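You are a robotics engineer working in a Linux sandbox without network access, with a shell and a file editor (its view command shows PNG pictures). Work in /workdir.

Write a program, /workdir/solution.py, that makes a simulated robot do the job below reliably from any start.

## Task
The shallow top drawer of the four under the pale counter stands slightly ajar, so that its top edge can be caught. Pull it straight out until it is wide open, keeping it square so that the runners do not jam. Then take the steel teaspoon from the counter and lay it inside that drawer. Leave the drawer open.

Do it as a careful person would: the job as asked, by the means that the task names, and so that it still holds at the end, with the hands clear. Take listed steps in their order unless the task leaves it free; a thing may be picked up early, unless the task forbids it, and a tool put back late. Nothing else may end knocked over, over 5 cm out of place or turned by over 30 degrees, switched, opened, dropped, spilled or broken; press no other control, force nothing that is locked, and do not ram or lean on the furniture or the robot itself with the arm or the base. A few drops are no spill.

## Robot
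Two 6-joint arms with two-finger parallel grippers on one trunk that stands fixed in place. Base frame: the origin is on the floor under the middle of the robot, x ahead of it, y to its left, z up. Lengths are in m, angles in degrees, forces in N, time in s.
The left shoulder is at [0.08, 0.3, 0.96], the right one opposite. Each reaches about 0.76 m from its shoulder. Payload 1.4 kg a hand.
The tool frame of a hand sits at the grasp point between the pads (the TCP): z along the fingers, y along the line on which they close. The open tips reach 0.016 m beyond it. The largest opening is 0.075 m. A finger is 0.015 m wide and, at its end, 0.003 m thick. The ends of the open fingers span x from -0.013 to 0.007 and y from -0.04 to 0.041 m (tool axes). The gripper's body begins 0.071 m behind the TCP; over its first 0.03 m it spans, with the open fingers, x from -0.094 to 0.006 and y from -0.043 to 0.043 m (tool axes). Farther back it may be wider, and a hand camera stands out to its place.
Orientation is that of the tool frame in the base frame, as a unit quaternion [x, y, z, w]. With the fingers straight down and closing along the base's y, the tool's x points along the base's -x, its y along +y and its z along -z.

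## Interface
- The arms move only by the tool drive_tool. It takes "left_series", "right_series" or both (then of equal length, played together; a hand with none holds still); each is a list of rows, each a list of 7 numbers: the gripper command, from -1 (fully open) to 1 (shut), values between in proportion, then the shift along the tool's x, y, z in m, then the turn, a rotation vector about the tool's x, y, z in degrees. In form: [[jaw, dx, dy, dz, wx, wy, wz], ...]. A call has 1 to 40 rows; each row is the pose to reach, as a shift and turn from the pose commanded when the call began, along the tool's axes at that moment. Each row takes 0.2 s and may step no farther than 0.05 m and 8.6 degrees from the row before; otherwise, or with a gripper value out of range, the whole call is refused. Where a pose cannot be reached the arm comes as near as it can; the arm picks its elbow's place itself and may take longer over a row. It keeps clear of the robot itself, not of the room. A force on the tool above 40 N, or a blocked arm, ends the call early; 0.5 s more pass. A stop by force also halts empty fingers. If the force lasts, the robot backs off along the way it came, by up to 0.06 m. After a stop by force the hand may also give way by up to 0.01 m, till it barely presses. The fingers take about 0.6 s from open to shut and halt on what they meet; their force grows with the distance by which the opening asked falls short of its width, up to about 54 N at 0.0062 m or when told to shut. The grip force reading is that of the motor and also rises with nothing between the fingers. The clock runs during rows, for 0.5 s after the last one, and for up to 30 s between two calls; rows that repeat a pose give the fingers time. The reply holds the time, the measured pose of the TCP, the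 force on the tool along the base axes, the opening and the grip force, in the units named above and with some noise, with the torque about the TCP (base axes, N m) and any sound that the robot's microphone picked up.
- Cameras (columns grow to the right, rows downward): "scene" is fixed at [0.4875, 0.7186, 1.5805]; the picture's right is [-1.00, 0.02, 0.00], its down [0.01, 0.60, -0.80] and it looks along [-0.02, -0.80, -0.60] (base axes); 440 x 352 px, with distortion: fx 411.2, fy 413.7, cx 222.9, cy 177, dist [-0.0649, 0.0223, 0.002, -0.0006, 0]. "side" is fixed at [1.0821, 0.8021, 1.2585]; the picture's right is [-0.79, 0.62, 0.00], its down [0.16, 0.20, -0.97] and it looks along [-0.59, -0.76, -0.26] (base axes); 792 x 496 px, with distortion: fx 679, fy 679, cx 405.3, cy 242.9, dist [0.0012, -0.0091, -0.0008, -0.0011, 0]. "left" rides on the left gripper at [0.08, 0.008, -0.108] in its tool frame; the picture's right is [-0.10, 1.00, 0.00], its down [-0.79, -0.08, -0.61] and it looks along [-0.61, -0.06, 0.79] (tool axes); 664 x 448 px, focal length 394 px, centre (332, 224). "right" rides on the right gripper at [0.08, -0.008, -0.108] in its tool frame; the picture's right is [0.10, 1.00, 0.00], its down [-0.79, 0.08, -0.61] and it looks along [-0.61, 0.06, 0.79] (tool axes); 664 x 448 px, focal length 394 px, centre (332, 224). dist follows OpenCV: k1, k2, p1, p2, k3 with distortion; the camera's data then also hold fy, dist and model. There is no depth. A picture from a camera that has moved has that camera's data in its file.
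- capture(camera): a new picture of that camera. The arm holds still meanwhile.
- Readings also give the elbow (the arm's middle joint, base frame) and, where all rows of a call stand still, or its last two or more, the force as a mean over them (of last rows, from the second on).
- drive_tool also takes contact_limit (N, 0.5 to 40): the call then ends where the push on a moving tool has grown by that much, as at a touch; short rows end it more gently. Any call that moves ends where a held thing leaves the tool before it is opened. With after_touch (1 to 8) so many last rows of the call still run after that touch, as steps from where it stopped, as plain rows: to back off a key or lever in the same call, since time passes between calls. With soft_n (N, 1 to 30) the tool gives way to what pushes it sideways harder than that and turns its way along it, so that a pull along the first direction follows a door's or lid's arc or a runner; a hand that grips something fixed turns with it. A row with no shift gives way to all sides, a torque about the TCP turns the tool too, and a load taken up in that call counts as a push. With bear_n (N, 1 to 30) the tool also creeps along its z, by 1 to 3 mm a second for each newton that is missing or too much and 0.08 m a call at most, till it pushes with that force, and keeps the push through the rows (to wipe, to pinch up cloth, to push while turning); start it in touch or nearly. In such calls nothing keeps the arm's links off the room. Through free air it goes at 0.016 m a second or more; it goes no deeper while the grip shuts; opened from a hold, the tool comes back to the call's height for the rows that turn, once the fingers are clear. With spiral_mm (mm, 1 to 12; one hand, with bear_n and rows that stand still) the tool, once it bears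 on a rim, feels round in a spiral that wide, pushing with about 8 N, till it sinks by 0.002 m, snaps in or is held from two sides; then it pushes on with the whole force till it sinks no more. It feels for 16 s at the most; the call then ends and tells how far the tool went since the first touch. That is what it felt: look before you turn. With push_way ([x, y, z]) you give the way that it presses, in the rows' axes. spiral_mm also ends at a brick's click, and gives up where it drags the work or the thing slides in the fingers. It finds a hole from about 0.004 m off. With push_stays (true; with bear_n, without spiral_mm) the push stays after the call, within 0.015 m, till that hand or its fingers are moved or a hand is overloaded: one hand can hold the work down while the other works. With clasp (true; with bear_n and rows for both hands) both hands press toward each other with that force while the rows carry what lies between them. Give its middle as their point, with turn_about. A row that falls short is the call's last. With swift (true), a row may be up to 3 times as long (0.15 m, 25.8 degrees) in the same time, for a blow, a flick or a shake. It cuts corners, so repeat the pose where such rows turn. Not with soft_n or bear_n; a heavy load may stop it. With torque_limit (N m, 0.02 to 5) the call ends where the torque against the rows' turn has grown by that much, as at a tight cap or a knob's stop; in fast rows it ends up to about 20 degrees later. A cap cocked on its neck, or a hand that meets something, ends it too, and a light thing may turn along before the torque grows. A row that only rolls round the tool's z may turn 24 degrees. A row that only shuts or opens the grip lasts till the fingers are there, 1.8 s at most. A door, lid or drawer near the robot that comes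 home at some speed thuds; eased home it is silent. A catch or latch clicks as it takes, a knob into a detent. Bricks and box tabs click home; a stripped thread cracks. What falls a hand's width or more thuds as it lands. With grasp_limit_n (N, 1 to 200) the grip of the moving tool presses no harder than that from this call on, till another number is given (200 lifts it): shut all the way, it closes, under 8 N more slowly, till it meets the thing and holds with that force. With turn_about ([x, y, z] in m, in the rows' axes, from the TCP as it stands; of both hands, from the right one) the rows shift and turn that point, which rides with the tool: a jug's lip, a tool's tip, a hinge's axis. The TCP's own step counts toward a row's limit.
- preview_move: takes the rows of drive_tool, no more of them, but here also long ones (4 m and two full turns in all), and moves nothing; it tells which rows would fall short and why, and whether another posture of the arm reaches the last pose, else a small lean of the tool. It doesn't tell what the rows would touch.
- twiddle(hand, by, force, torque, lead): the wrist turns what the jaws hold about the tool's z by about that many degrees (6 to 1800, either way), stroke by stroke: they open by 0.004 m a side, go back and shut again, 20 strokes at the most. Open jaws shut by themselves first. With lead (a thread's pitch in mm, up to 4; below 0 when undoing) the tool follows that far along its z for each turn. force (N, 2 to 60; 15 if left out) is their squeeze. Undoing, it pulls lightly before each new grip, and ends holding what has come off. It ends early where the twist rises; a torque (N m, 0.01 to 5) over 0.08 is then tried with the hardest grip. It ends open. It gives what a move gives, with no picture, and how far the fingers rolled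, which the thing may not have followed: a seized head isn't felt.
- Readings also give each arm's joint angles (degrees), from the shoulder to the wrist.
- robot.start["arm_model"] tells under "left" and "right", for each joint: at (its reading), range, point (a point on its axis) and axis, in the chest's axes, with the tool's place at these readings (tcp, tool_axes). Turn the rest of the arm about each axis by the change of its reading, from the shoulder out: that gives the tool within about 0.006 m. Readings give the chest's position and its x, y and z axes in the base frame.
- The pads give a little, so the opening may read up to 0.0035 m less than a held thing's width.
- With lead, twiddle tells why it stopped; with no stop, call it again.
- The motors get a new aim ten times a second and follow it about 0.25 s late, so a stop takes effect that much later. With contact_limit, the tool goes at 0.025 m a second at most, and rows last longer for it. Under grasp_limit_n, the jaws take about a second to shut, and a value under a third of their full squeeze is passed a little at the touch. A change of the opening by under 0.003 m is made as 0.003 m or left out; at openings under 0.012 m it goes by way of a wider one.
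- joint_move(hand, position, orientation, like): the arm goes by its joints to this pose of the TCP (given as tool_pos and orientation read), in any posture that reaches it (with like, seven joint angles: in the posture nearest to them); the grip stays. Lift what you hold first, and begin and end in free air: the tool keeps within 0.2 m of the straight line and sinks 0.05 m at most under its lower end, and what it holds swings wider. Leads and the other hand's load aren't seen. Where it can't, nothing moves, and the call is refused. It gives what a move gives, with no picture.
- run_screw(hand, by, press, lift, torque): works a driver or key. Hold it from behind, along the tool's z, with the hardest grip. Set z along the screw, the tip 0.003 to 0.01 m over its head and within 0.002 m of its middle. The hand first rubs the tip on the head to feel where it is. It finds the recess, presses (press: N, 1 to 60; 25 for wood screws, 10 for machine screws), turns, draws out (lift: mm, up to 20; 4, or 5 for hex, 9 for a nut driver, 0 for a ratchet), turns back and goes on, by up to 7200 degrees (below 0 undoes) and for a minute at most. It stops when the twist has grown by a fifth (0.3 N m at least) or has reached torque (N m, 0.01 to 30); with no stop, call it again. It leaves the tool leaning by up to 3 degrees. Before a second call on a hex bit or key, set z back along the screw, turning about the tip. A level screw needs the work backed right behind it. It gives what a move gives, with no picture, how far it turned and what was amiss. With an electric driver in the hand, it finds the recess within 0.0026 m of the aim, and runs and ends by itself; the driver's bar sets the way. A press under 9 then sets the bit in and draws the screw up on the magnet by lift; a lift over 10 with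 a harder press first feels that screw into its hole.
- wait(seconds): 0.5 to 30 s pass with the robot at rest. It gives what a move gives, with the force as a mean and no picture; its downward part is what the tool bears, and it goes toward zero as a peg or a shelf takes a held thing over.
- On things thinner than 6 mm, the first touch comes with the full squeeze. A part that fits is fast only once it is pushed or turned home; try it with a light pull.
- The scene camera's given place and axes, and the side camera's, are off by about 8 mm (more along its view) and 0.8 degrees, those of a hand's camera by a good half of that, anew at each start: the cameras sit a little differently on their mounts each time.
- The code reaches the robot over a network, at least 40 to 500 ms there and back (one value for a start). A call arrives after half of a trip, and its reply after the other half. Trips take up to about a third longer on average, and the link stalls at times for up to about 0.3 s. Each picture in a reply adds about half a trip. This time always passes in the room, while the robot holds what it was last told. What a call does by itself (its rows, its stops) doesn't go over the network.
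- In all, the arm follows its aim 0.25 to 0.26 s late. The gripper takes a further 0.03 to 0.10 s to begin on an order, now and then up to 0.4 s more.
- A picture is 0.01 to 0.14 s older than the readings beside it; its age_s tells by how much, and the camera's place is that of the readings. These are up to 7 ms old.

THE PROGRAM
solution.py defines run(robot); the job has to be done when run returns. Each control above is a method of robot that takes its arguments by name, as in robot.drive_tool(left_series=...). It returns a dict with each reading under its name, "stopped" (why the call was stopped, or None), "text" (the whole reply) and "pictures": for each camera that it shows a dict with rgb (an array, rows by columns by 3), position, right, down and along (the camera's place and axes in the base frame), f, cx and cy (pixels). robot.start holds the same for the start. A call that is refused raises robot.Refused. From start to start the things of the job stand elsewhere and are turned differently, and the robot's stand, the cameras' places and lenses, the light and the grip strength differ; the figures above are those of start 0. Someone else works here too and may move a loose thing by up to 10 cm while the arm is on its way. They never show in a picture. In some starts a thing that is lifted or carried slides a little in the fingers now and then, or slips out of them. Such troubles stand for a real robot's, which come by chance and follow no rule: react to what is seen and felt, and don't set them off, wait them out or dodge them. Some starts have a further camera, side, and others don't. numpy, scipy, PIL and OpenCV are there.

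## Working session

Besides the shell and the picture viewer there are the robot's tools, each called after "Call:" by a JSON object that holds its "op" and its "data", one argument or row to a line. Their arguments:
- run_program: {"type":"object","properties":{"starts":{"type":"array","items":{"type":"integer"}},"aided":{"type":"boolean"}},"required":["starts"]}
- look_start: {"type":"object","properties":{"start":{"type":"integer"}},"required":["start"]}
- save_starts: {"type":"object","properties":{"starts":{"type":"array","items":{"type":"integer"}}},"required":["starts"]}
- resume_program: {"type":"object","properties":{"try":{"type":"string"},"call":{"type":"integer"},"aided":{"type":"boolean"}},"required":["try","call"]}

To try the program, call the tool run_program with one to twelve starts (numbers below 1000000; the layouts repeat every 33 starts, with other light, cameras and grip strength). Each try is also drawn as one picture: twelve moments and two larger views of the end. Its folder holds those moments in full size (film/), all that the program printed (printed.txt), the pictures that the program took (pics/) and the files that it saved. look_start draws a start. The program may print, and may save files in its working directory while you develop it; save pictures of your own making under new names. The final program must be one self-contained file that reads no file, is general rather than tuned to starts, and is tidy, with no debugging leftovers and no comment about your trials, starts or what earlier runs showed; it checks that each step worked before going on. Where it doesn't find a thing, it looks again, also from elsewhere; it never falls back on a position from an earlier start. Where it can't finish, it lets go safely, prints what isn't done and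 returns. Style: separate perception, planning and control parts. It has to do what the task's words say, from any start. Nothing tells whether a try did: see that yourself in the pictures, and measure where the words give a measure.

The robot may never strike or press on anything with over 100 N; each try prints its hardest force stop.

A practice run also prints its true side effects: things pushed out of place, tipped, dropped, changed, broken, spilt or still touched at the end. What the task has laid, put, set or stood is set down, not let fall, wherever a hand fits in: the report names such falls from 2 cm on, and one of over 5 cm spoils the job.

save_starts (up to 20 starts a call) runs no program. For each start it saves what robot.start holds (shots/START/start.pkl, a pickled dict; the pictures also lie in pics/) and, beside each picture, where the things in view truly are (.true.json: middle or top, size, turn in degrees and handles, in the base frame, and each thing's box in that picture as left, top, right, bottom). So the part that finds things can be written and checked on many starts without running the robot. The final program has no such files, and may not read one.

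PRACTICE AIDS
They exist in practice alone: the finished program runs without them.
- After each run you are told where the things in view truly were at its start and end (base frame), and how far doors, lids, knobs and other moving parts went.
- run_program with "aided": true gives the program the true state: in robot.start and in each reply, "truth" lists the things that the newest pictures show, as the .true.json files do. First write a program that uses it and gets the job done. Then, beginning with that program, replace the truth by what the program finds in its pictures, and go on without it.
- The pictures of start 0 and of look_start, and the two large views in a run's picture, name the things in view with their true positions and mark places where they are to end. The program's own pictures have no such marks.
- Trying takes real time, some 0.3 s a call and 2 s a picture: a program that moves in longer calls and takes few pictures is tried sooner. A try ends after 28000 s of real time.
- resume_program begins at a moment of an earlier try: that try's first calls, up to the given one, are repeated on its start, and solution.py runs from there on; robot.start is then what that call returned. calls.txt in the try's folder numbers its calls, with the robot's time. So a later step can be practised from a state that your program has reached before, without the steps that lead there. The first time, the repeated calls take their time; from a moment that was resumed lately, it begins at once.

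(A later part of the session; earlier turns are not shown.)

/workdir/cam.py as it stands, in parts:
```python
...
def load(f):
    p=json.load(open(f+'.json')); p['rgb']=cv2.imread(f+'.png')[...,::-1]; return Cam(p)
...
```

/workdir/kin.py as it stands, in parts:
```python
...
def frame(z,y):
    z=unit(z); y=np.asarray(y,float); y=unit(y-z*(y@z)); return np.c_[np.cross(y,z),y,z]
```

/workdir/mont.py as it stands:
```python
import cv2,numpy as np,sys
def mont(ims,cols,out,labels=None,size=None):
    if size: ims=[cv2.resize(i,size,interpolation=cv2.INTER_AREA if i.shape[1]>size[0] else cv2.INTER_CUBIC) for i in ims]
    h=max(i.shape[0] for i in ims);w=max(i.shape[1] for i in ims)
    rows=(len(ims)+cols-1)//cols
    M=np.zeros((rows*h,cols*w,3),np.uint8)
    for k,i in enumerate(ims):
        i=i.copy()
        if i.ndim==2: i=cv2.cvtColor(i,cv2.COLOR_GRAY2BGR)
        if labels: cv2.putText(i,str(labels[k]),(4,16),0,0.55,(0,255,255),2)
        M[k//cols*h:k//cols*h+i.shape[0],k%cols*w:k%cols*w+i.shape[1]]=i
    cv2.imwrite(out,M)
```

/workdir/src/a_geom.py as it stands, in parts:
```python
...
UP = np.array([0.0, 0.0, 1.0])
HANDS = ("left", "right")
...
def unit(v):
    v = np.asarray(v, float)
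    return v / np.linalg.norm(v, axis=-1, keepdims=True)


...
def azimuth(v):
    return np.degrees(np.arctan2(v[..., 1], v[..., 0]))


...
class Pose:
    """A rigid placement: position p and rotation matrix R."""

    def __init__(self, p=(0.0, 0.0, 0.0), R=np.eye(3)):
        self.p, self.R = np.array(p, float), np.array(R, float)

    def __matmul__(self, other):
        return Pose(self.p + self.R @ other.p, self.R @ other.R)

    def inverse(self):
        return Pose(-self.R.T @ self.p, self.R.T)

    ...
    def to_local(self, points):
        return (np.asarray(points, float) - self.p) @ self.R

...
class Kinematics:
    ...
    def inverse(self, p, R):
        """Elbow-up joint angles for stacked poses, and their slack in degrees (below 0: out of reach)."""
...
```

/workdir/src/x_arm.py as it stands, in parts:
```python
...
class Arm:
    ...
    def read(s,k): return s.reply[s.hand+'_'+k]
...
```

View /workdir/v/a.png

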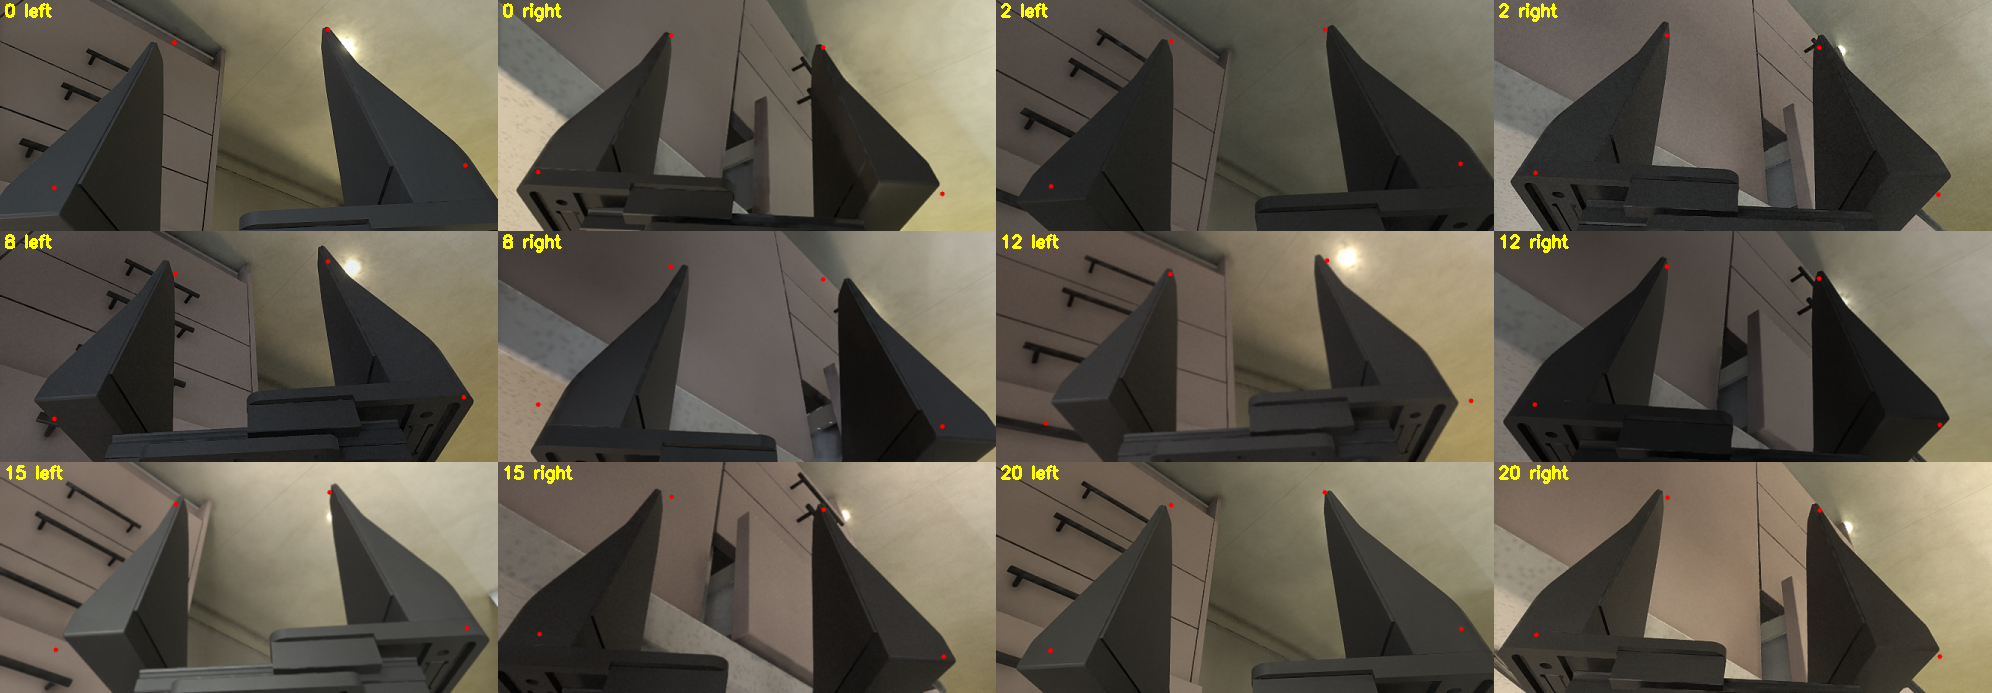

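```bash
cd /workdir; cat > src/b_edges.py <<'E'


# ======================================================================
# Perception: fitting outlines of known shapes to pictures
# ======================================================================

class Picture:
    """A hand-camera picture, prepared for finding edges in it."""

    SECTORS = 16

    def __init__(self, data):
        self.f, self.centre = float(data["f"]), np.array([data["cx"], data["cy"]]) - 0.5
        axes = Rotation.from_matrix(np.c_[data["right"], data["down"], data["along"]]).as_matrix()
        self.camera = Pose(data["position"], axes)
        self.rgb = np.asarray(data["rgb"], np.float32)
        self.log = cv2.GaussianBlur(np.log(self.rgb + 0.12 * np.median(self.rgb) + 1.0), (0, 0), 0.7)
        self.open = np.ones(self.rgb.shape[:2], bool)

    def project(self, points):
        """Pixels of points given in the camera's frame."""
        return points[..., :2] / np.maximum(points[..., 2:], 0.01) * self.f + self.centre

    def rays(self, pixels):
        flat = (np.asarray(pixels, float) - self.centre) / self.f
        return np.concatenate([flat, np.ones_like(flat[..., :1])], -1)

    def shows(self, pixels):
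        x, y = np.rint(np.moveaxis(pixels, -1, 0)).astype(int)
        h, w = self.open.shape
        return (x >= 3) & (y >= 3) & (x < w - 3) & (y < h - 3) & self.open[y.clip(0, h - 1), x.clip(0, w - 1)]

    def sample(self, image, pixels):
        flat = np.float32(pixels).reshape(len(pixels), -1, 2)
        values = cv2.remap(image, flat, None, cv2.INTER_LINEAR, borderMode=cv2.BORDER_REPLICATE)
        return values.reshape(pixels.shape[:-1] + image.shape[2:])

    def edge_maps(self, contrast):
        """Per direction, 0..1: first how much it brightens that way, then how much it changes at all."""
        smooth = cv2.GaussianBlur(self.log, (0, 0), 1.0)
        gx, gy = (cv2.Sobel(smooth, cv2.CV_32F, *d) / 8 for d in ((1, 0), (0, 1)))
        brighter, changed = [], []
        for a in np.arange(self.SECTORS // 2) * 2 * np.pi / self.SECTORS:
            c, s = np.float32(np.cos(a)), np.float32(np.sin(a))
            along = gx * c + gy * s
            across = np.abs(gy * c - gx * s).mean(2) * 1.5
            brighter.append((along.mean(2), across))
            changed.append(np.abs(along).mean(2) - across)
        maps = [g - x for g, x in brighter] + [-g - x for g, x in brighter] + changed + changed
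        maps = np.maximum(maps, 0) ** 2
        return maps / (maps + contrast ** 2) * self.open


class Outline:
    """Points on a shape's visible edges, each with a tangent, an outward direction,
    whether the inside is known to be the darker side, and a part label."""

    def __init__(self, rows):
        columns = [np.concatenate(c) for c in zip(*rows)]
        self.points, self.tangents, self.outward, self.dark, self.part = columns

    def only(self, keep):
        return Outline([[c[keep] for c in (self.points, self.tangents, self.outward, self.dark, self.part)]])

    @staticmethod
    def row(points, tangents, outward, dark, part):
        points = np.atleast_2d(points)
        n = len(points)
        return (points, np.broadcast_to(unit(tangents), (n, 3)), np.broadcast_to(outward, (n, 3)),
                np.full(n, dark), np.full(n, part, object))

    @staticmethod
    def line(a, b, count, outward=UP, dark=False, part=""):
        a, b = np.array(a, float), np.array(b, float)
        return Outline.row(a + np.outer((np.arange(count) + 0.5) / count, b - a), b - a, outward, dark, part)


def moved(points, x, about=0.0):
    """Points under each of several small motions x (shift, rotation vector) about a centre."""
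    R = Rotation.from_rotvec(x[:, 3:6]).as_matrix()
    return (points - about) @ R.transpose(0, 2, 1) + about + x[:, None, :3]


class Fit:
    """Finds the parameters x, normally spread about zero by `spread`, for which an outline lies on a
    picture's edges. place(points, xs) gives the points in the camera's frame for each row of xs."""

    def __init__(self, picture, outline, place, spread, contrast=0.015):
        self.picture, self.outline, self.place = picture, outline, place
        self.spread, self.contrast = np.asarray(spread, float), contrast
        self.x = np.zeros(len(self.spread))
        self.matched = self.visible = np.zeros(len(outline.points), bool)
        self.covariance = np.diag(self.spread ** 2)

    def pixels(self, xs, lean=0.0):
        return self.picture.project(self.place(self.outline.points + lean, np.atleast_2d(xs)))

    def normals(self, x):
        here, ahead, beside = (self.pixels(x, 1e-4 * d)[0] for d in (0.0, self.outline.tangents, self.outline.outward))
        n = unit((ahead - here + 1e-12)[:, ::-1] * [1, -1])
        return here, n * np.where((n * (beside - here)).sum(1) < 0, -1.0, 1.0)[:, None]

    def search(self, blurs=(12, 7, 4, 2), tries=3000, weight=60.0):
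        """Annealed random search, from coarse to fine."""
        rng = np.random.default_rng(0)
        maps = self.picture.edge_maps(self.contrast)
        _, h, w = maps.shape
        xs = self.x + rng.standard_normal((2 * tries, len(self.x))) * self.spread
        for blur in blurs:
            disc = cv2.getStructuringElement(cv2.MORPH_ELLIPSE, (blur | 1, blur | 1))
            wide = np.stack([cv2.GaussianBlur(cv2.dilate(m, disc), (0, 0), blur / 2.5) for m in maps])
            wide -= (wide * self.picture.open).sum((1, 2), keepdims=True) / self.picture.open.sum()
            for _ in range(2):
                n = self.normals(self.x)[1]
                sectors = self.picture.SECTORS
                layer = np.rint(azimuth(n) / 360 * sectors).astype(int) % sectors + sectors * ~self.outline.dark
                px = self.pixels(xs)
                col, row = np.rint(np.moveaxis(px, -1, 0)).astype(int)
                evidence = (wide[layer, row.clip(0, h - 1), col.clip(0, w - 1)] * self.picture.shows(px)).mean(1)
                best = xs[np.argsort(0.5 * ((xs / self.spread) ** 2).sum(1) - weight * evidence)[:tries // 40]]
                self.x = best[0]
                a, b, c = best[rng.integers(len(best), size=(3, tries))]
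                jitter = rng.standard_normal(a.shape) * self.spread * blur / 150
                xs = np.r_[best, a + (b - c) * rng.uniform(0, 0.6, (tries, 1)) + jitter]
        return self

    def offsets(self, here, normals, reach):
        """Distance along each normal to the likeliest edge, and whether there is one."""
        steps = np.arange(-reach - 2, reach + 3)
        sideways = normals[:, ::-1] * [1, -1]
        px = (here[:, None, None] + steps[:, None, None] * normals[:, None, None]
              + np.arange(-2, 3)[:, None] * sideways[:, None, None])
        profile = self.picture.sample(self.picture.log, px).mean(2)
        slope = (profile[:, 2:] - profile[:, :-2]) / 2
        strength = np.where(self.outline.dark[:, None], slope.mean(2), np.abs(slope).mean(2))
        left, mid, right = strength[:, :-2], strength[:, 1:-1], strength[:, 2:]
        merit = np.sqrt(np.maximum(mid, 0)) * (mid >= left) * (mid >= right) / (1 + (steps[2:-2] / reach) ** 2)
        at = np.arange(len(here)), merit.argmax(1)
        fine = (right[at] - left[at]) / np.maximum(2 * (2 * mid[at] - left[at] - right[at]), 1e-9)
        return steps[2:-2][at[1]] + fine.clip(-0.5, 0.5), merit[at] ** 2 > self.contrast * 0.7

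    def refine(self, reaches=(5, 4, 3, 2, 2), noise=1.5):
        """Robust Gauss-Newton steps that pull the outline onto the nearest edges."""
        for reach in reaches:
            here, normals = self.normals(self.x)
            offsets, found = self.offsets(here, normals, reach)
            self.visible = self.picture.shows(here)
            J = ((self.pixels(self.x + np.diag(self.spread) * 1e-3) - here) * normals).sum(2).T * 1e3
            step = np.zeros(len(self.x))
            for _ in range(5):
                miss = offsets - J @ step
                weights = found * self.visible / (1 + (miss / (0.4 * reach)) ** 2) ** 2 / noise ** 2
                information = (J.T * weights) @ J + np.eye(len(step))
                step = np.linalg.solve(information, J.T @ (weights * offsets) - self.x / self.spread)
            self.x = self.x + step * self.spread
        self.matched = found & self.visible & (np.abs(miss) < 1.3)
        self.covariance = np.linalg.inv(information) * np.outer(self.spread, self.spread)
        return self

    def share(self, part=None):
        """The share of the visible outline (or of one part of it) that lies on edges."""
        chosen = self.visible if part is None else self.visible & (self.outline.part == part)
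        return (self.matched & chosen).sum() / max(chosen.sum(), 4)
E
cat > dbg.py <<'E'
import pickle,json,glob,time,os,sys
from mont import mont
np.set_printoptions(precision=4,suppress=True,linewidth=170)
def draw(fit,k=1,gain=None,im=None):
    p=fit.picture
    if im is None:
        g=gain or 110/np.median(p.rgb)
        im=cv2.resize(np.clip(p.rgb[...,::-1]*g,0,255).astype(np.uint8),None,fx=k,fy=k,interpolation=cv2.INTER_CUBIC)
    for q,m,v in zip(fit.pixels(fit.x)[0],fit.matched,fit.visible):
        if v: cv2.circle(im,(int((q[0]+.5)*k*4-2),int((q[1]+.5)*k*4-2)),5,(0,255,0) if m else (0,0,255),-1,cv2.LINE_AA,2)
    return im
def start(s): return pickle.load(open(f'shots/{s}/start.pkl','rb'))
def toolpose(d,h): return Pose(d[h+'_tool_pos'],Rotation.from_quat(d[h+'_orientation']).as_matrix())
E
cat > t4.py <<'E'
for f in ('src/a_geom.py','src/b_edges.py','dbg.py'): exec(open(f).read())
OUT=np.array([[.006,.0018,.016],[.006,.0068,-.011],[.006,.0215,-.044]])
INN=np.array([[.005,0,.017],[-.005,0,.018],[-.027,0,-.009],[-.042,0,-.03]])
def outline(half,OUT=OUT,INN=INN):
    rows=[]
    for s in (-1,1):
        o=(OUT+[0,half,0])*[1,s,1];i=(INN+[0,half,0])*[1,s,1]
        for a,b,n in ((o[0],o[1],10),(o[1],o[2],10)): rows.append(Outline.line(a,b,n,[0,s,0],True,'o'))
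        for a,b,n in ((i[0],i[1],4),(i[1],i[2],10),(i[2],i[3],8)): rows.append(Outline.line(a,b,n,[0,-s,0],True,'i'))
        rows.append(Outline.line(o[0],i[0],2,[0,0,1],True,'t'))
    return Outline(rows)
ims=[];D=[]
for s in range(33):
    d=start(s)
    for h in HANDS:
        p=Picture(d['pictures'][h]);M=toolpose(d,h).inverse()@p.camera
        t=time.time()
        f=Fit(p,outline(d[h+'_opening']/2),lambda P,x,M=M:moved(M.to_local(P),x,M.to_local([0,0,0])),[.005,.005,.009,.008,.008,.008]).search(tries=1000).refine()
        print(s,h,(f.x[:3]*1e3).round(1),np.degrees(f.x[3:]).round(2),round(f.share(),2),round(time.time()-t,2))
        if s<6: ims.append(draw(f)[150:,60:620])
        here,n=f.normals(f.x);off,found=f.offsets(here,n,4)
        D.append((M,d[h+'_opening']/2,here+off[:,None]*n,n,found,f.x))
pickle.dump([(m.p,m.R,*r) for m,*r in D],open('fing.pkl','wb'))
mont(ims,3,'v/a.png')
E
python3 t4.py | awk 'NR%3==0'
```

```text
1 left [ 0.9  3.9 -5.6] [ 0.27 -0.02  0.17] 0.97 0.55
2 right [-0.2 -1.6  0.6] [ 0.15 -0.03 -0.08] 0.94 0.54
4 left [1.2 1.3 3.3] [ 0.25 -0.01 -0.17] 0.91 0.57
5 right [-2.7 -6.8 -9.3] [0.19 0.01 0.17] 0.89 0.55
7 left [ 1.8 -0.1 -4.5] [ 0.01 -0.    0.01] 0.9 0.66
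8 right [ 8.8  4.9 -5.7] [ 0.11 -0.04 -0.11] 0.89 0.87
10 left [ 2.5  0.4 -5. ] [0.26 0.01 0.19] 0.94 0.55
11 right [-1.   3.   1.2] [0.2  0.17 0.22] 0.9 0.54
13 left [-7.5  4.5 -3.6] [ 0.17 -0.1  -0.07] 0.89 0.54
14 right [ -3.2   1.1 -12.9] [ 0.1  -0.03 -0.13] 0.89 0.55
16 left [-5.1 -0.5  2.8] [0.24 0.   0.12] 0.86 0.54
17 right [  4.3  -1.  -17.5] [0.26 0.03 0.3 ] 0.89 0.54
19 left [-0.8  2.4 -5.1] [ 0.17 -0.05 -0.22] 0.84 0.61
20 right [-3.7  1.5  0.7] [0.19 0.02 0.21] 0.9 0.56
22 left [-5.   2.8 -0.7] [ 0.21 -0.05 -0.03] 0.89 0.56
23 right [-0.  -3.3  0.1] [ 0.21  0.08 -0.07] 0.91 0.52
25 left [ 0.1 -4.   4.9] [ 0.14  0.   -0.16] 0.83 0.59
26 right [ 2.2 -5.3 -4.4] [ 0.32  0.07 -0.16] 0.94 0.66
28 left [ 0.6 -1.3 -8.1] [ 0.17 -0.    0.23] 0.88 0.59
29 right [-0.4 -0.5 -2.6] [0.26 0.05 0.16] 0.91 0.55
31 left [ 4.3  4.4 -3.1] [ 0.04 -0.02 -0.12] 0.92 0.55
32 right [  1.1   0.2 -16.3] [0.15 0.03 0.01] 0.89 0.58
```

View /workdir/v/a.png

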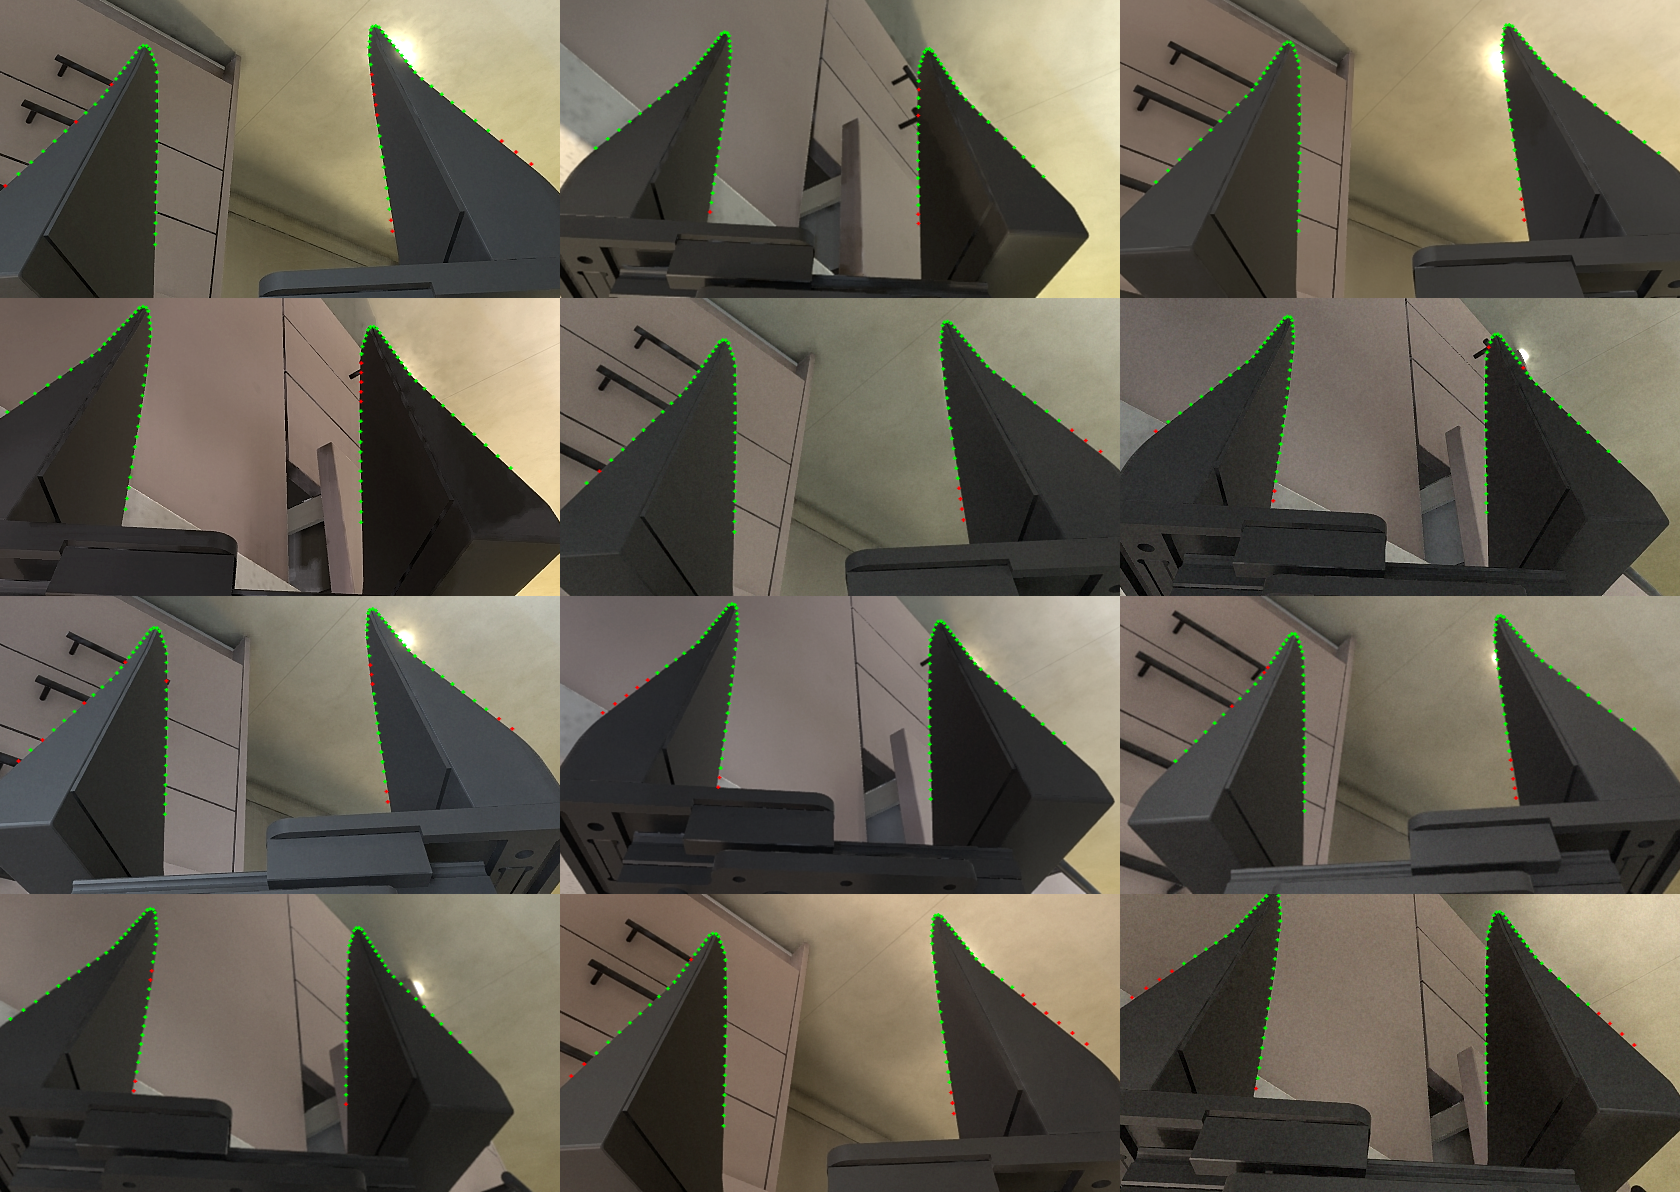

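```bash
cd /workdir; cat > t5.py <<'E'
for f in ('src/a_geom.py','src/b_edges.py','dbg.py'): exec(open(f).read())
src=open('t4.py').read(); exec(src[src.index('OUT='):src.index('ims=[]')])
D=pickle.load(open('fing.pkl','rb'))
from scipy.sparse import lil_matrix
def shape(y):
    O=OUT.copy();I=INN.copy()
    O[0,1]+=y[0];O[1,1:]+=y[1:3];O[2,1]+=y[3];I[0,2]+=y[4];I[1,[0,2]]+=y[5:7];I[2,0]+=y[7];I[3,0]+=y[8];I[:,1]+=y[9];O[:,0]+=y[10];I[0,0]+=y[10];O[0,2]+=y[11]
    return O,I
sp=np.array([.005,.005,.009,.008,.008,.008])
def res(z):
    O,I=shape(z[:12]*1e-3);r=[z[:12]/3,[(z[11]+z[4]+1)*3]]
    for k,(p,R,half,tgt,n,found,x0) in enumerate(D):
        M=Pose(p,R);x=z[12+6*k:18+6*k]*sp
        q=moved(M.to_local(outline(half,O,I).points),x[None],M.to_local([0,0,0]))[0]
        px=q[:,:2]/q[:,2:]*394+[331.5,223.5]
        r+=[((px-tgt)*n).sum(1)*found/.7,x/sp]
    return np.concatenate(r)
z0=np.r_[np.zeros(12),np.concatenate([d[-1]/sp for d in D])]
n=len(res(z0));S=lil_matrix((n,len(z0)));S[:,:12]=1;m=(n-13)//len(D)
for k in range(len(D)): S[13+k*m:13+(k+1)*m,12+6*k:18+6*k]=1
s=least_squares(res,z0,jac_sparsity=S,loss='soft_l1',max_nfev=25)
print(*shape(s.x[:12]*1e-3),sep='\n');X=s.x[12:].reshape(-1,6)*sp;print(X.mean(0),X.std(0),np.median(np.abs(s.fun)))
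E
python3 t5.py
```

```text
[[ 0.0064  0.0023  0.0153]
 [ 0.0064  0.0071 -0.0118]
 [ 0.0064  0.0203 -0.044 ]]
[[ 0.0054  0.0002  0.0164]
 [-0.006   0.0002  0.0172]
 [-0.0261  0.0002 -0.009 ]
 [-0.0391  0.0002 -0.03  ]]
[-0.0007 -0.     -0.001  -0.0059  0.0012  0.0002] [0.0035 0.0031 0.0058 0.005  0.0059 0.0046] 0.2550045820757686
```

```bash
cd /workdir; ls; ls src runs; cat src/a_geom.py
```

```text
ba.py
cam.py
dbg.py
e1.py
e2.py
e3.py
explib.py
fing.pkl
kin.py
mont.py
pics
runs
shots
showlog.py
solution.py
src
start0
summ.py
t1.py
t2.py
t3.py
t4.py
t5.py
v
runs:
003_start0
004_start0
005_start12
005_start31
005_start5

src:
a_geom.py
b_edges.py
x_arm.py
import cv2
import numpy as np
from scipy import ndimage
from scipy.optimize import least_squares
from scipy.spatial.transform import Rotation

UP = np.array([0.0, 0.0, 1.0])
HANDS = ("left", "right")


# ======================================================================
# Geometry
# ======================================================================

def unit(v):
    v = np.asarray(v, float)
    return v / np.linalg.norm(v, axis=-1, keepdims=True)


def turn(axis, degrees):
    """Rotation matrix about an axis; a stack of them for an array of angles."""
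    return Rotation.from_rotvec(np.multiply.outer(np.radians(degrees), unit(axis))).as_matrix()


def heading(degrees):
    a = np.radians(degrees)
    return np.stack([np.cos(a), np.sin(a), np.zeros_like(a)], -1)


def azimuth(v):
    return np.degrees(np.arctan2(v[..., 1], v[..., 0]))


def wrap(degrees):
    return (degrees + 180.0) % 360.0 - 180.0


def grid(*axes):
    return [a.ravel() for a in np.meshgrid(*axes, indexing="ij")]


def tool_axes(toward, tilt, bank=0.0, roll=0.0):
    """Tool orientation: fingers down, then raised by `tilt` toward an azimuth,
    banked about that azimuth and rolled about the fingers."""
    down = np.diag([-1.0, 1.0, -1.0])
    return turn(UP, toward) @ turn([1, 0, 0], bank) @ turn([0, -1, 0], tilt) @ down @ turn(UP, roll)


class Pose:
    """A rigid placement: position p and rotation matrix R."""

    def __init__(self, p=(0.0, 0.0, 0.0), R=np.eye(3)):
        self.p, self.R = np.array(p, float), np.array(R, float)

    def __matmul__(self, other):
        return Pose(self.p + self.R @ other.p, self.R @ other.R)

    def inverse(self):
        return Pose(-self.R.T @ self.p, self.R.T)

    def to_world(self, points):
        return np.asarray(points, float) @ self.R.T + self.p

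    def to_local(self, points):
        return (np.asarray(points, float) - self.p) @ self.R

    def shifted(self, by):
        return Pose(self.p + by, self.R)

    def nudged(self, x):
        """Shifted by x[:3] and turned about its own origin by the rotation vector x[3:6]."""
        return Pose(self.p + x[:3], Rotation.from_rotvec(x[3:6]).as_matrix() @ self.R)

    def angle_to(self, other):
        return np.degrees(Rotation.from_matrix(self.R.T @ other.R).magnitude())

    def toward(self, other, share):
        w = Rotation.from_matrix(other.R @ self.R.T).as_rotvec()
        return self.nudged(np.r_[other.p - self.p, w] * share)


class Kinematics:
    """Forward and closed-form inverse kinematics of one arm, from the robot's arm model."""

    LIVE = [0, 1, 3, 4, 5, 6]
    UPRIGHT = np.array([0.0, 0.0, 90.0, 0.0, 90.0, 0.0])

    def __init__(self, model, chest):
        self.at = np.array(model["at"], float)[self.LIVE]
        self.range = np.array(model["range"], float)[self.LIVE]
        self.points = chest.to_world(np.array(model["point"], float)[self.LIVE])
        self.axes = unit(np.array(model["axis"], float)[self.LIVE] @ chest.R.T)
        self.tool = chest @ Pose(model["tcp"], Rotation.from_matrix(np.transpose(model["tool_axes"])).as_matrix())
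        self.upright, points, axes = self.chain(self.UPRIGHT)
        self.base = points[0]
        self.signs = np.sign([axes[0, 2], axes[4, 2], axes[5, 0]])
        wrist = np.array([points[4, 0], points[0, 1], points[5, 2]])
        self.wrist_in_tool = self.upright.to_local(wrist)
        planar = [complex(p[0] - self.base[0], p[2]) for p in (points[1], points[2], points[3], wrist)]
        self.shoulder = planar[0]
        self.upper_arm, self.forearm, self.knuckle = np.diff(planar)

    def chain(self, q):
        motion, points, axes = Pose(), [], []
        for point, axis, angle in zip(self.points, self.axes, q - self.at):
            points.append(motion.to_world(point))
            axes.append(motion.R @ axis)
            R = turn(axis, angle)
            motion = motion @ Pose(point - R @ point, R)
        return motion @ self.tool, np.array(points), np.array(axes)

    def forward(self, q):
        return self.chain(q)[0]

    def inverse(self, p, R):
        """Elbow-up joint angles for stacked poses, and their slack in degrees (below 0: out of reach)."""
        R = np.reshape(R, (-1, 3, 3))
        wrist = np.reshape(p, (-1, 3)) + R @ self.wrist_in_tool
        radial = wrist - self.base
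        yaw = azimuth(radial)
        M = turn(UP, -yaw) @ R @ self.upright.R.T
        pitch = np.arctan2(-M[:, 2, 0], M[:, 0, 0])
        swing = np.degrees(np.arcsin(np.clip(M[:, 1, 0], -1, 1)))
        roll = np.degrees(np.arctan2(-M[:, 1, 2], M[:, 1, 1]))
        span = np.hypot(radial[:, 0], radial[:, 1]) + 1j * wrist[:, 2] - self.knuckle * np.exp(-1j * pitch) - self.shoulder
        a, b = abs(self.upper_arm), abs(self.forearm)
        cosine = (abs(span) ** 2 - a * a - b * b) / (2 * a * b)
        bend = np.arccos(np.clip(cosine, -1, 1))
        lift = np.angle(self.upper_arm) - np.angle(span) + np.angle(a + b * np.exp(-1j * bend))
        elbow = bend + np.angle(self.forearm / self.upper_arm)
        q = self.UPRIGHT + np.stack([self.signs[0] * yaw, np.degrees(lift), np.degrees(elbow),
                                     wrap(np.degrees(pitch - lift - elbow)),
                                     self.signs[1] * swing, self.signs[2] * roll], 1)
        slack = np.minimum(q - self.range[:, 0], self.range[:, 1] - q).min(1) - 4.0
        spare_reach = (a + b - abs(span) - 0.002) * 1000.0
        return q, np.minimum(slack, spare_reach)

    def slack(self, pose):
        return self.inverse(pose.p, pose.R)[1][0]
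```

```bash
cd /workdir; cat src/b_edges.py; cat src/x_arm.py
```

```text
# ======================================================================
# Perception: fitting outlines of known shapes to pictures
# ======================================================================

class Picture:
    """A hand-camera picture, prepared for finding edges in it."""

    SECTORS = 16

    def __init__(self, data):
        self.f, self.centre = float(data["f"]), np.array([data["cx"], data["cy"]]) - 0.5
        axes = Rotation.from_matrix(np.c_[data["right"], data["down"], data["along"]]).as_matrix()
        self.camera = Pose(data["position"], axes)
        self.rgb = np.asarray(data["rgb"], np.float32)
        self.log = cv2.GaussianBlur(np.log(self.rgb + 0.12 * np.median(self.rgb) + 1.0), (0, 0), 0.7)
        self.open = np.ones(self.rgb.shape[:2], bool)

    def project(self, points):
        """Pixels of points given in the camera's frame."""
        return points[..., :2] / np.maximum(points[..., 2:], 0.01) * self.f + self.centre

    def rays(self, pixels):
        flat = (np.asarray(pixels, float) - self.centre) / self.f
        return np.concatenate([flat, np.ones_like(flat[..., :1])], -1)

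    def shows(self, pixels):
        x, y = np.rint(np.moveaxis(pixels, -1, 0)).astype(int)
        h, w = self.open.shape
        return (x >= 3) & (y >= 3) & (x < w - 3) & (y < h - 3) & self.open[y.clip(0, h - 1), x.clip(0, w - 1)]

    def sample(self, image, pixels):
        flat = np.float32(pixels).reshape(len(pixels), -1, 2)
        values = cv2.remap(image, flat, None, cv2.INTER_LINEAR, borderMode=cv2.BORDER_REPLICATE)
        return values.reshape(pixels.shape[:-1] + image.shape[2:])

    def edge_maps(self, contrast):
        """Per direction, 0..1: first how much it brightens that way, then how much it changes at all."""
        smooth = cv2.GaussianBlur(self.log, (0, 0), 1.0)
        gx, gy = (cv2.Sobel(smooth, cv2.CV_32F, *d) / 8 for d in ((1, 0), (0, 1)))
        brighter, changed = [], []
        for a in np.arange(self.SECTORS // 2) * 2 * np.pi / self.SECTORS:
            c, s = np.float32(np.cos(a)), np.float32(np.sin(a))
            along = gx * c + gy * s
            across = np.abs(gy * c - gx * s).mean(2) * 1.5
            brighter.append((along.mean(2), across))
            changed.append(np.abs(along).mean(2) - across)
        maps = [g - x for g, x in brighter] + [-g - x for g, x in brighter] + changed + changed
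        maps = np.maximum(maps, 0) ** 2
        return maps / (maps + contrast ** 2) * self.open


class Outline:
    """Points on a shape's visible edges, each with a tangent, an outward direction,
    whether the inside is known to be the darker side, and a part label."""

    def __init__(self, rows):
        columns = [np.concatenate(c) for c in zip(*rows)]
        self.points, self.tangents, self.outward, self.dark, self.part = columns

    def only(self, keep):
        return Outline([[c[keep] for c in (self.points, self.tangents, self.outward, self.dark, self.part)]])

    @staticmethod
    def row(points, tangents, outward, dark, part):
        points = np.atleast_2d(points)
        n = len(points)
        return (points, np.broadcast_to(unit(tangents), (n, 3)), np.broadcast_to(outward, (n, 3)),
                np.full(n, dark), np.full(n, part, object))

    @staticmethod
    def line(a, b, count, outward=UP, dark=False, part=""):
        a, b = np.array(a, float), np.array(b, float)
        return Outline.row(a + np.outer((np.arange(count) + 0.5) / count, b - a), b - a, outward, dark, part)


def moved(points, x, about=0.0):
    """Points under each of several small motions x (shift, rotation vector) about a centre."""
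    R = Rotation.from_rotvec(x[:, 3:6]).as_matrix()
    return (points - about) @ R.transpose(0, 2, 1) + about + x[:, None, :3]


class Fit:
    """Finds the parameters x, normally spread about zero by `spread`, for which an outline lies on a
    picture's edges. place(points, xs) gives the points in the camera's frame for each row of xs."""

    def __init__(self, picture, outline, place, spread, contrast=0.015):
        self.picture, self.outline, self.place = picture, outline, place
        self.spread, self.contrast = np.asarray(spread, float), contrast
        self.x = np.zeros(len(self.spread))
        self.matched = self.visible = np.zeros(len(outline.points), bool)
        self.covariance = np.diag(self.spread ** 2)

    def pixels(self, xs, lean=0.0):
        return self.picture.project(self.place(self.outline.points + lean, np.atleast_2d(xs)))

    def normals(self, x):
        here, ahead, beside = (self.pixels(x, 1e-4 * d)[0] for d in (0.0, self.outline.tangents, self.outline.outward))
        n = unit((ahead - here + 1e-12)[:, ::-1] * [1, -1])
        return here, n * np.where((n * (beside - here)).sum(1) < 0, -1.0, 1.0)[:, None]

    def search(self, blurs=(12, 7, 4, 2), tries=3000, weight=60.0):
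        """Annealed random search, from coarse to fine."""
        rng = np.random.default_rng(0)
        maps = self.picture.edge_maps(self.contrast)
        _, h, w = maps.shape
        xs = self.x + rng.standard_normal((2 * tries, len(self.x))) * self.spread
        for blur in blurs:
            disc = cv2.getStructuringElement(cv2.MORPH_ELLIPSE, (blur | 1, blur | 1))
            wide = np.stack([cv2.GaussianBlur(cv2.dilate(m, disc), (0, 0), blur / 2.5) for m in maps])
            wide -= (wide * self.picture.open).sum((1, 2), keepdims=True) / self.picture.open.sum()
            for _ in range(2):
                n = self.normals(self.x)[1]
                sectors = self.picture.SECTORS
                layer = np.rint(azimuth(n) / 360 * sectors).astype(int) % sectors + sectors * ~self.outline.dark
                px = self.pixels(xs)
                col, row = np.rint(np.moveaxis(px, -1, 0)).astype(int)
                evidence = (wide[layer, row.clip(0, h - 1), col.clip(0, w - 1)] * self.picture.shows(px)).mean(1)
                best = xs[np.argsort(0.5 * ((xs / self.spread) ** 2).sum(1) - weight * evidence)[:tries // 40]]
                self.x = best[0]
                a, b, c = best[rng.integers(len(best), size=(3, tries))]
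                jitter = rng.standard_normal(a.shape) * self.spread * blur / 150
                xs = np.r_[best, a + (b - c) * rng.uniform(0, 0.6, (tries, 1)) + jitter]
        return self

    def offsets(self, here, normals, reach):
        """Distance along each normal to the likeliest edge, and whether there is one."""
        steps = np.arange(-reach - 2, reach + 3)
        sideways = normals[:, ::-1] * [1, -1]
        px = (here[:, None, None] + steps[:, None, None] * normals[:, None, None]
              + np.arange(-2, 3)[:, None] * sideways[:, None, None])
        profile = self.picture.sample(self.picture.log, px).mean(2)
        slope = (profile[:, 2:] - profile[:, :-2]) / 2
        strength = np.where(self.outline.dark[:, None], slope.mean(2), np.abs(slope).mean(2))
        left, mid, right = strength[:, :-2], strength[:, 1:-1], strength[:, 2:]
        merit = np.sqrt(np.maximum(mid, 0)) * (mid >= left) * (mid >= right) / (1 + (steps[2:-2] / reach) ** 2)
        at = np.arange(len(here)), merit.argmax(1)
        fine = (right[at] - left[at]) / np.maximum(2 * (2 * mid[at] - left[at] - right[at]), 1e-9)
        return steps[2:-2][at[1]] + fine.clip(-0.5, 0.5), merit[at] ** 2 > self.contrast * 0.7

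    def refine(self, reaches=(5, 4, 3, 2, 2), noise=1.5):
        """Robust Gauss-Newton steps that pull the outline onto the nearest edges."""
        for reach in reaches:
            here, normals = self.normals(self.x)
            offsets, found = self.offsets(here, normals, reach)
            self.visible = self.picture.shows(here)
            J = ((self.pixels(self.x + np.diag(self.spread) * 1e-3) - here) * normals).sum(2).T * 1e3
            step = np.zeros(len(self.x))
            for _ in range(5):
                miss = offsets - J @ step
                weights = found * self.visible / (1 + (miss / (0.4 * reach)) ** 2) ** 2 / noise ** 2
                information = (J.T * weights) @ J + np.eye(len(step))
                step = np.linalg.solve(information, J.T @ (weights * offsets) - self.x / self.spread)
            self.x = self.x + step * self.spread
        self.matched = found & self.visible & (np.abs(miss) < 1.3)
        self.covariance = np.linalg.inv(information) * np.outer(self.spread, self.spread)
        return self

    def share(self, part=None):
        """The share of the visible outline (or of one part of it) that lies on edges."""
        chosen = self.visible if part is None else self.visible & (self.outline.part == part)
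        return (self.matched & chosen).sum() / max(chosen.sum(), 4)
import pickle
np.set_printoptions(precision=4,suppress=True,linewidth=170)
LOG=[]
class Arm:
    def __init__(s,robot,hand):
        s.robot,s.hand,s.reply=robot,hand,robot.start
        s.kin=Kinematics(robot.start['arm_model'][hand],Pose(robot.start['chest position']))
        s.jaw=-1.0
    def read(s,k): return s.reply[s.hand+'_'+k]
    @property
    def pose(s): return Pose(s.read('tool_pos'),Rotation.from_quat(s.read('orientation')).as_matrix())
    def play(s,poses,tag='',jaws=None,**kw):
        o=s.pose
        for i in range(0,len(poses),40):
            rows=[]
            for k,P in enumerate(poses[i:i+40]):
                d=o.inverse()@P
                rows.append([float(s.jaw if jaws is None else jaws[i+k]),*map(float,d.p),*map(float,np.degrees(Rotation.from_matrix(d.R).as_rotvec()))])
            s.reply=s.robot.drive_tool(**{s.hand+'_series':rows},**kw); o=P
            if s.reply['stopped']: break
        if jaws is not None: s.jaw=jaws[-1]
        m=s.pose;P=poses[-1]
        extra={k:v for k,v in s.reply.items() if not(k.startswith(('left_','right_','chest')) or k in('text','t','truth','pictures','stopped') or 'joints allow' in k)}
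        print(s.hand[0],tag,'t',s.reply['t'],'at',m.p,'err',((m.p-P.p)*1e3).round(1),np.degrees(Rotation.from_matrix(m.R@P.R.T).as_rotvec()).round(1),'F',s.read('ft_force'),'op',s.read('opening'),s.read('grasp_force'),s.reply['stopped'],extra or '')
    def line(s,P,tag='',step=.03,ang=6,hold=0,**kw):
        o=s.pose;n=int(max(1,np.ceil(np.linalg.norm(P.p-o.p)/step),np.ceil(o.angle_to(P)/ang)))
        s.play([o.toward(P,k/n) for k in range(1,n+1)]+[P]*hold,tag,**kw)
    def shift(s,d,tag='',**kw): s.line(s.pose.shifted(np.array(d)),tag,**kw)
    def swing(s,P,tag=''):
        o=s.pose;q0=s.kin.inverse(o.p,o.R)[0][0];q1,sl=s.kin.inverse(P.p,P.R);q1=q1[0]
        if sl[0]<0: print('UNREACHABLE',tag,sl,q1); return False
        fine=[s.kin.forward(q0+(q1-q0)*k) for k in np.linspace(0,1,21)]
        n=int(np.ceil(20*max(max(np.linalg.norm(a.p-b.p)/.035,a.angle_to(b)/7) for a,b in zip(fine,fine[1:]))))+1
        s.play([s.kin.forward(q0+(q1-q0)*k/n) for k in range(1,n+1)],tag); return True
    def grip(s,opening,tag='grip',n=2,**kw):
        s.jaw=float(np.clip(1-2*opening/.075,-1,1)); s.play([s.pose]*n,tag,**kw)
    def shot(s,tag,cam=None):
        r=s.robot.capture(camera=cam or s.hand); LOG.append(dict(tag=tag,hand=s.hand,pic=r['pictures'][cam or s.hand],truth=r.get('truth'),tool=(s.pose.p,s.pose.R),opening=s.read('opening'),q=s.read('joint angles')))
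        with open('log.pkl','wb') as f: pickle.dump(LOG,f)
        return r
def truth(r,name):
    t=[x for x in r['truth'] if x['name']==name]
    return t[0] if t else None
U=heading(135.);V=heading(45.)
```

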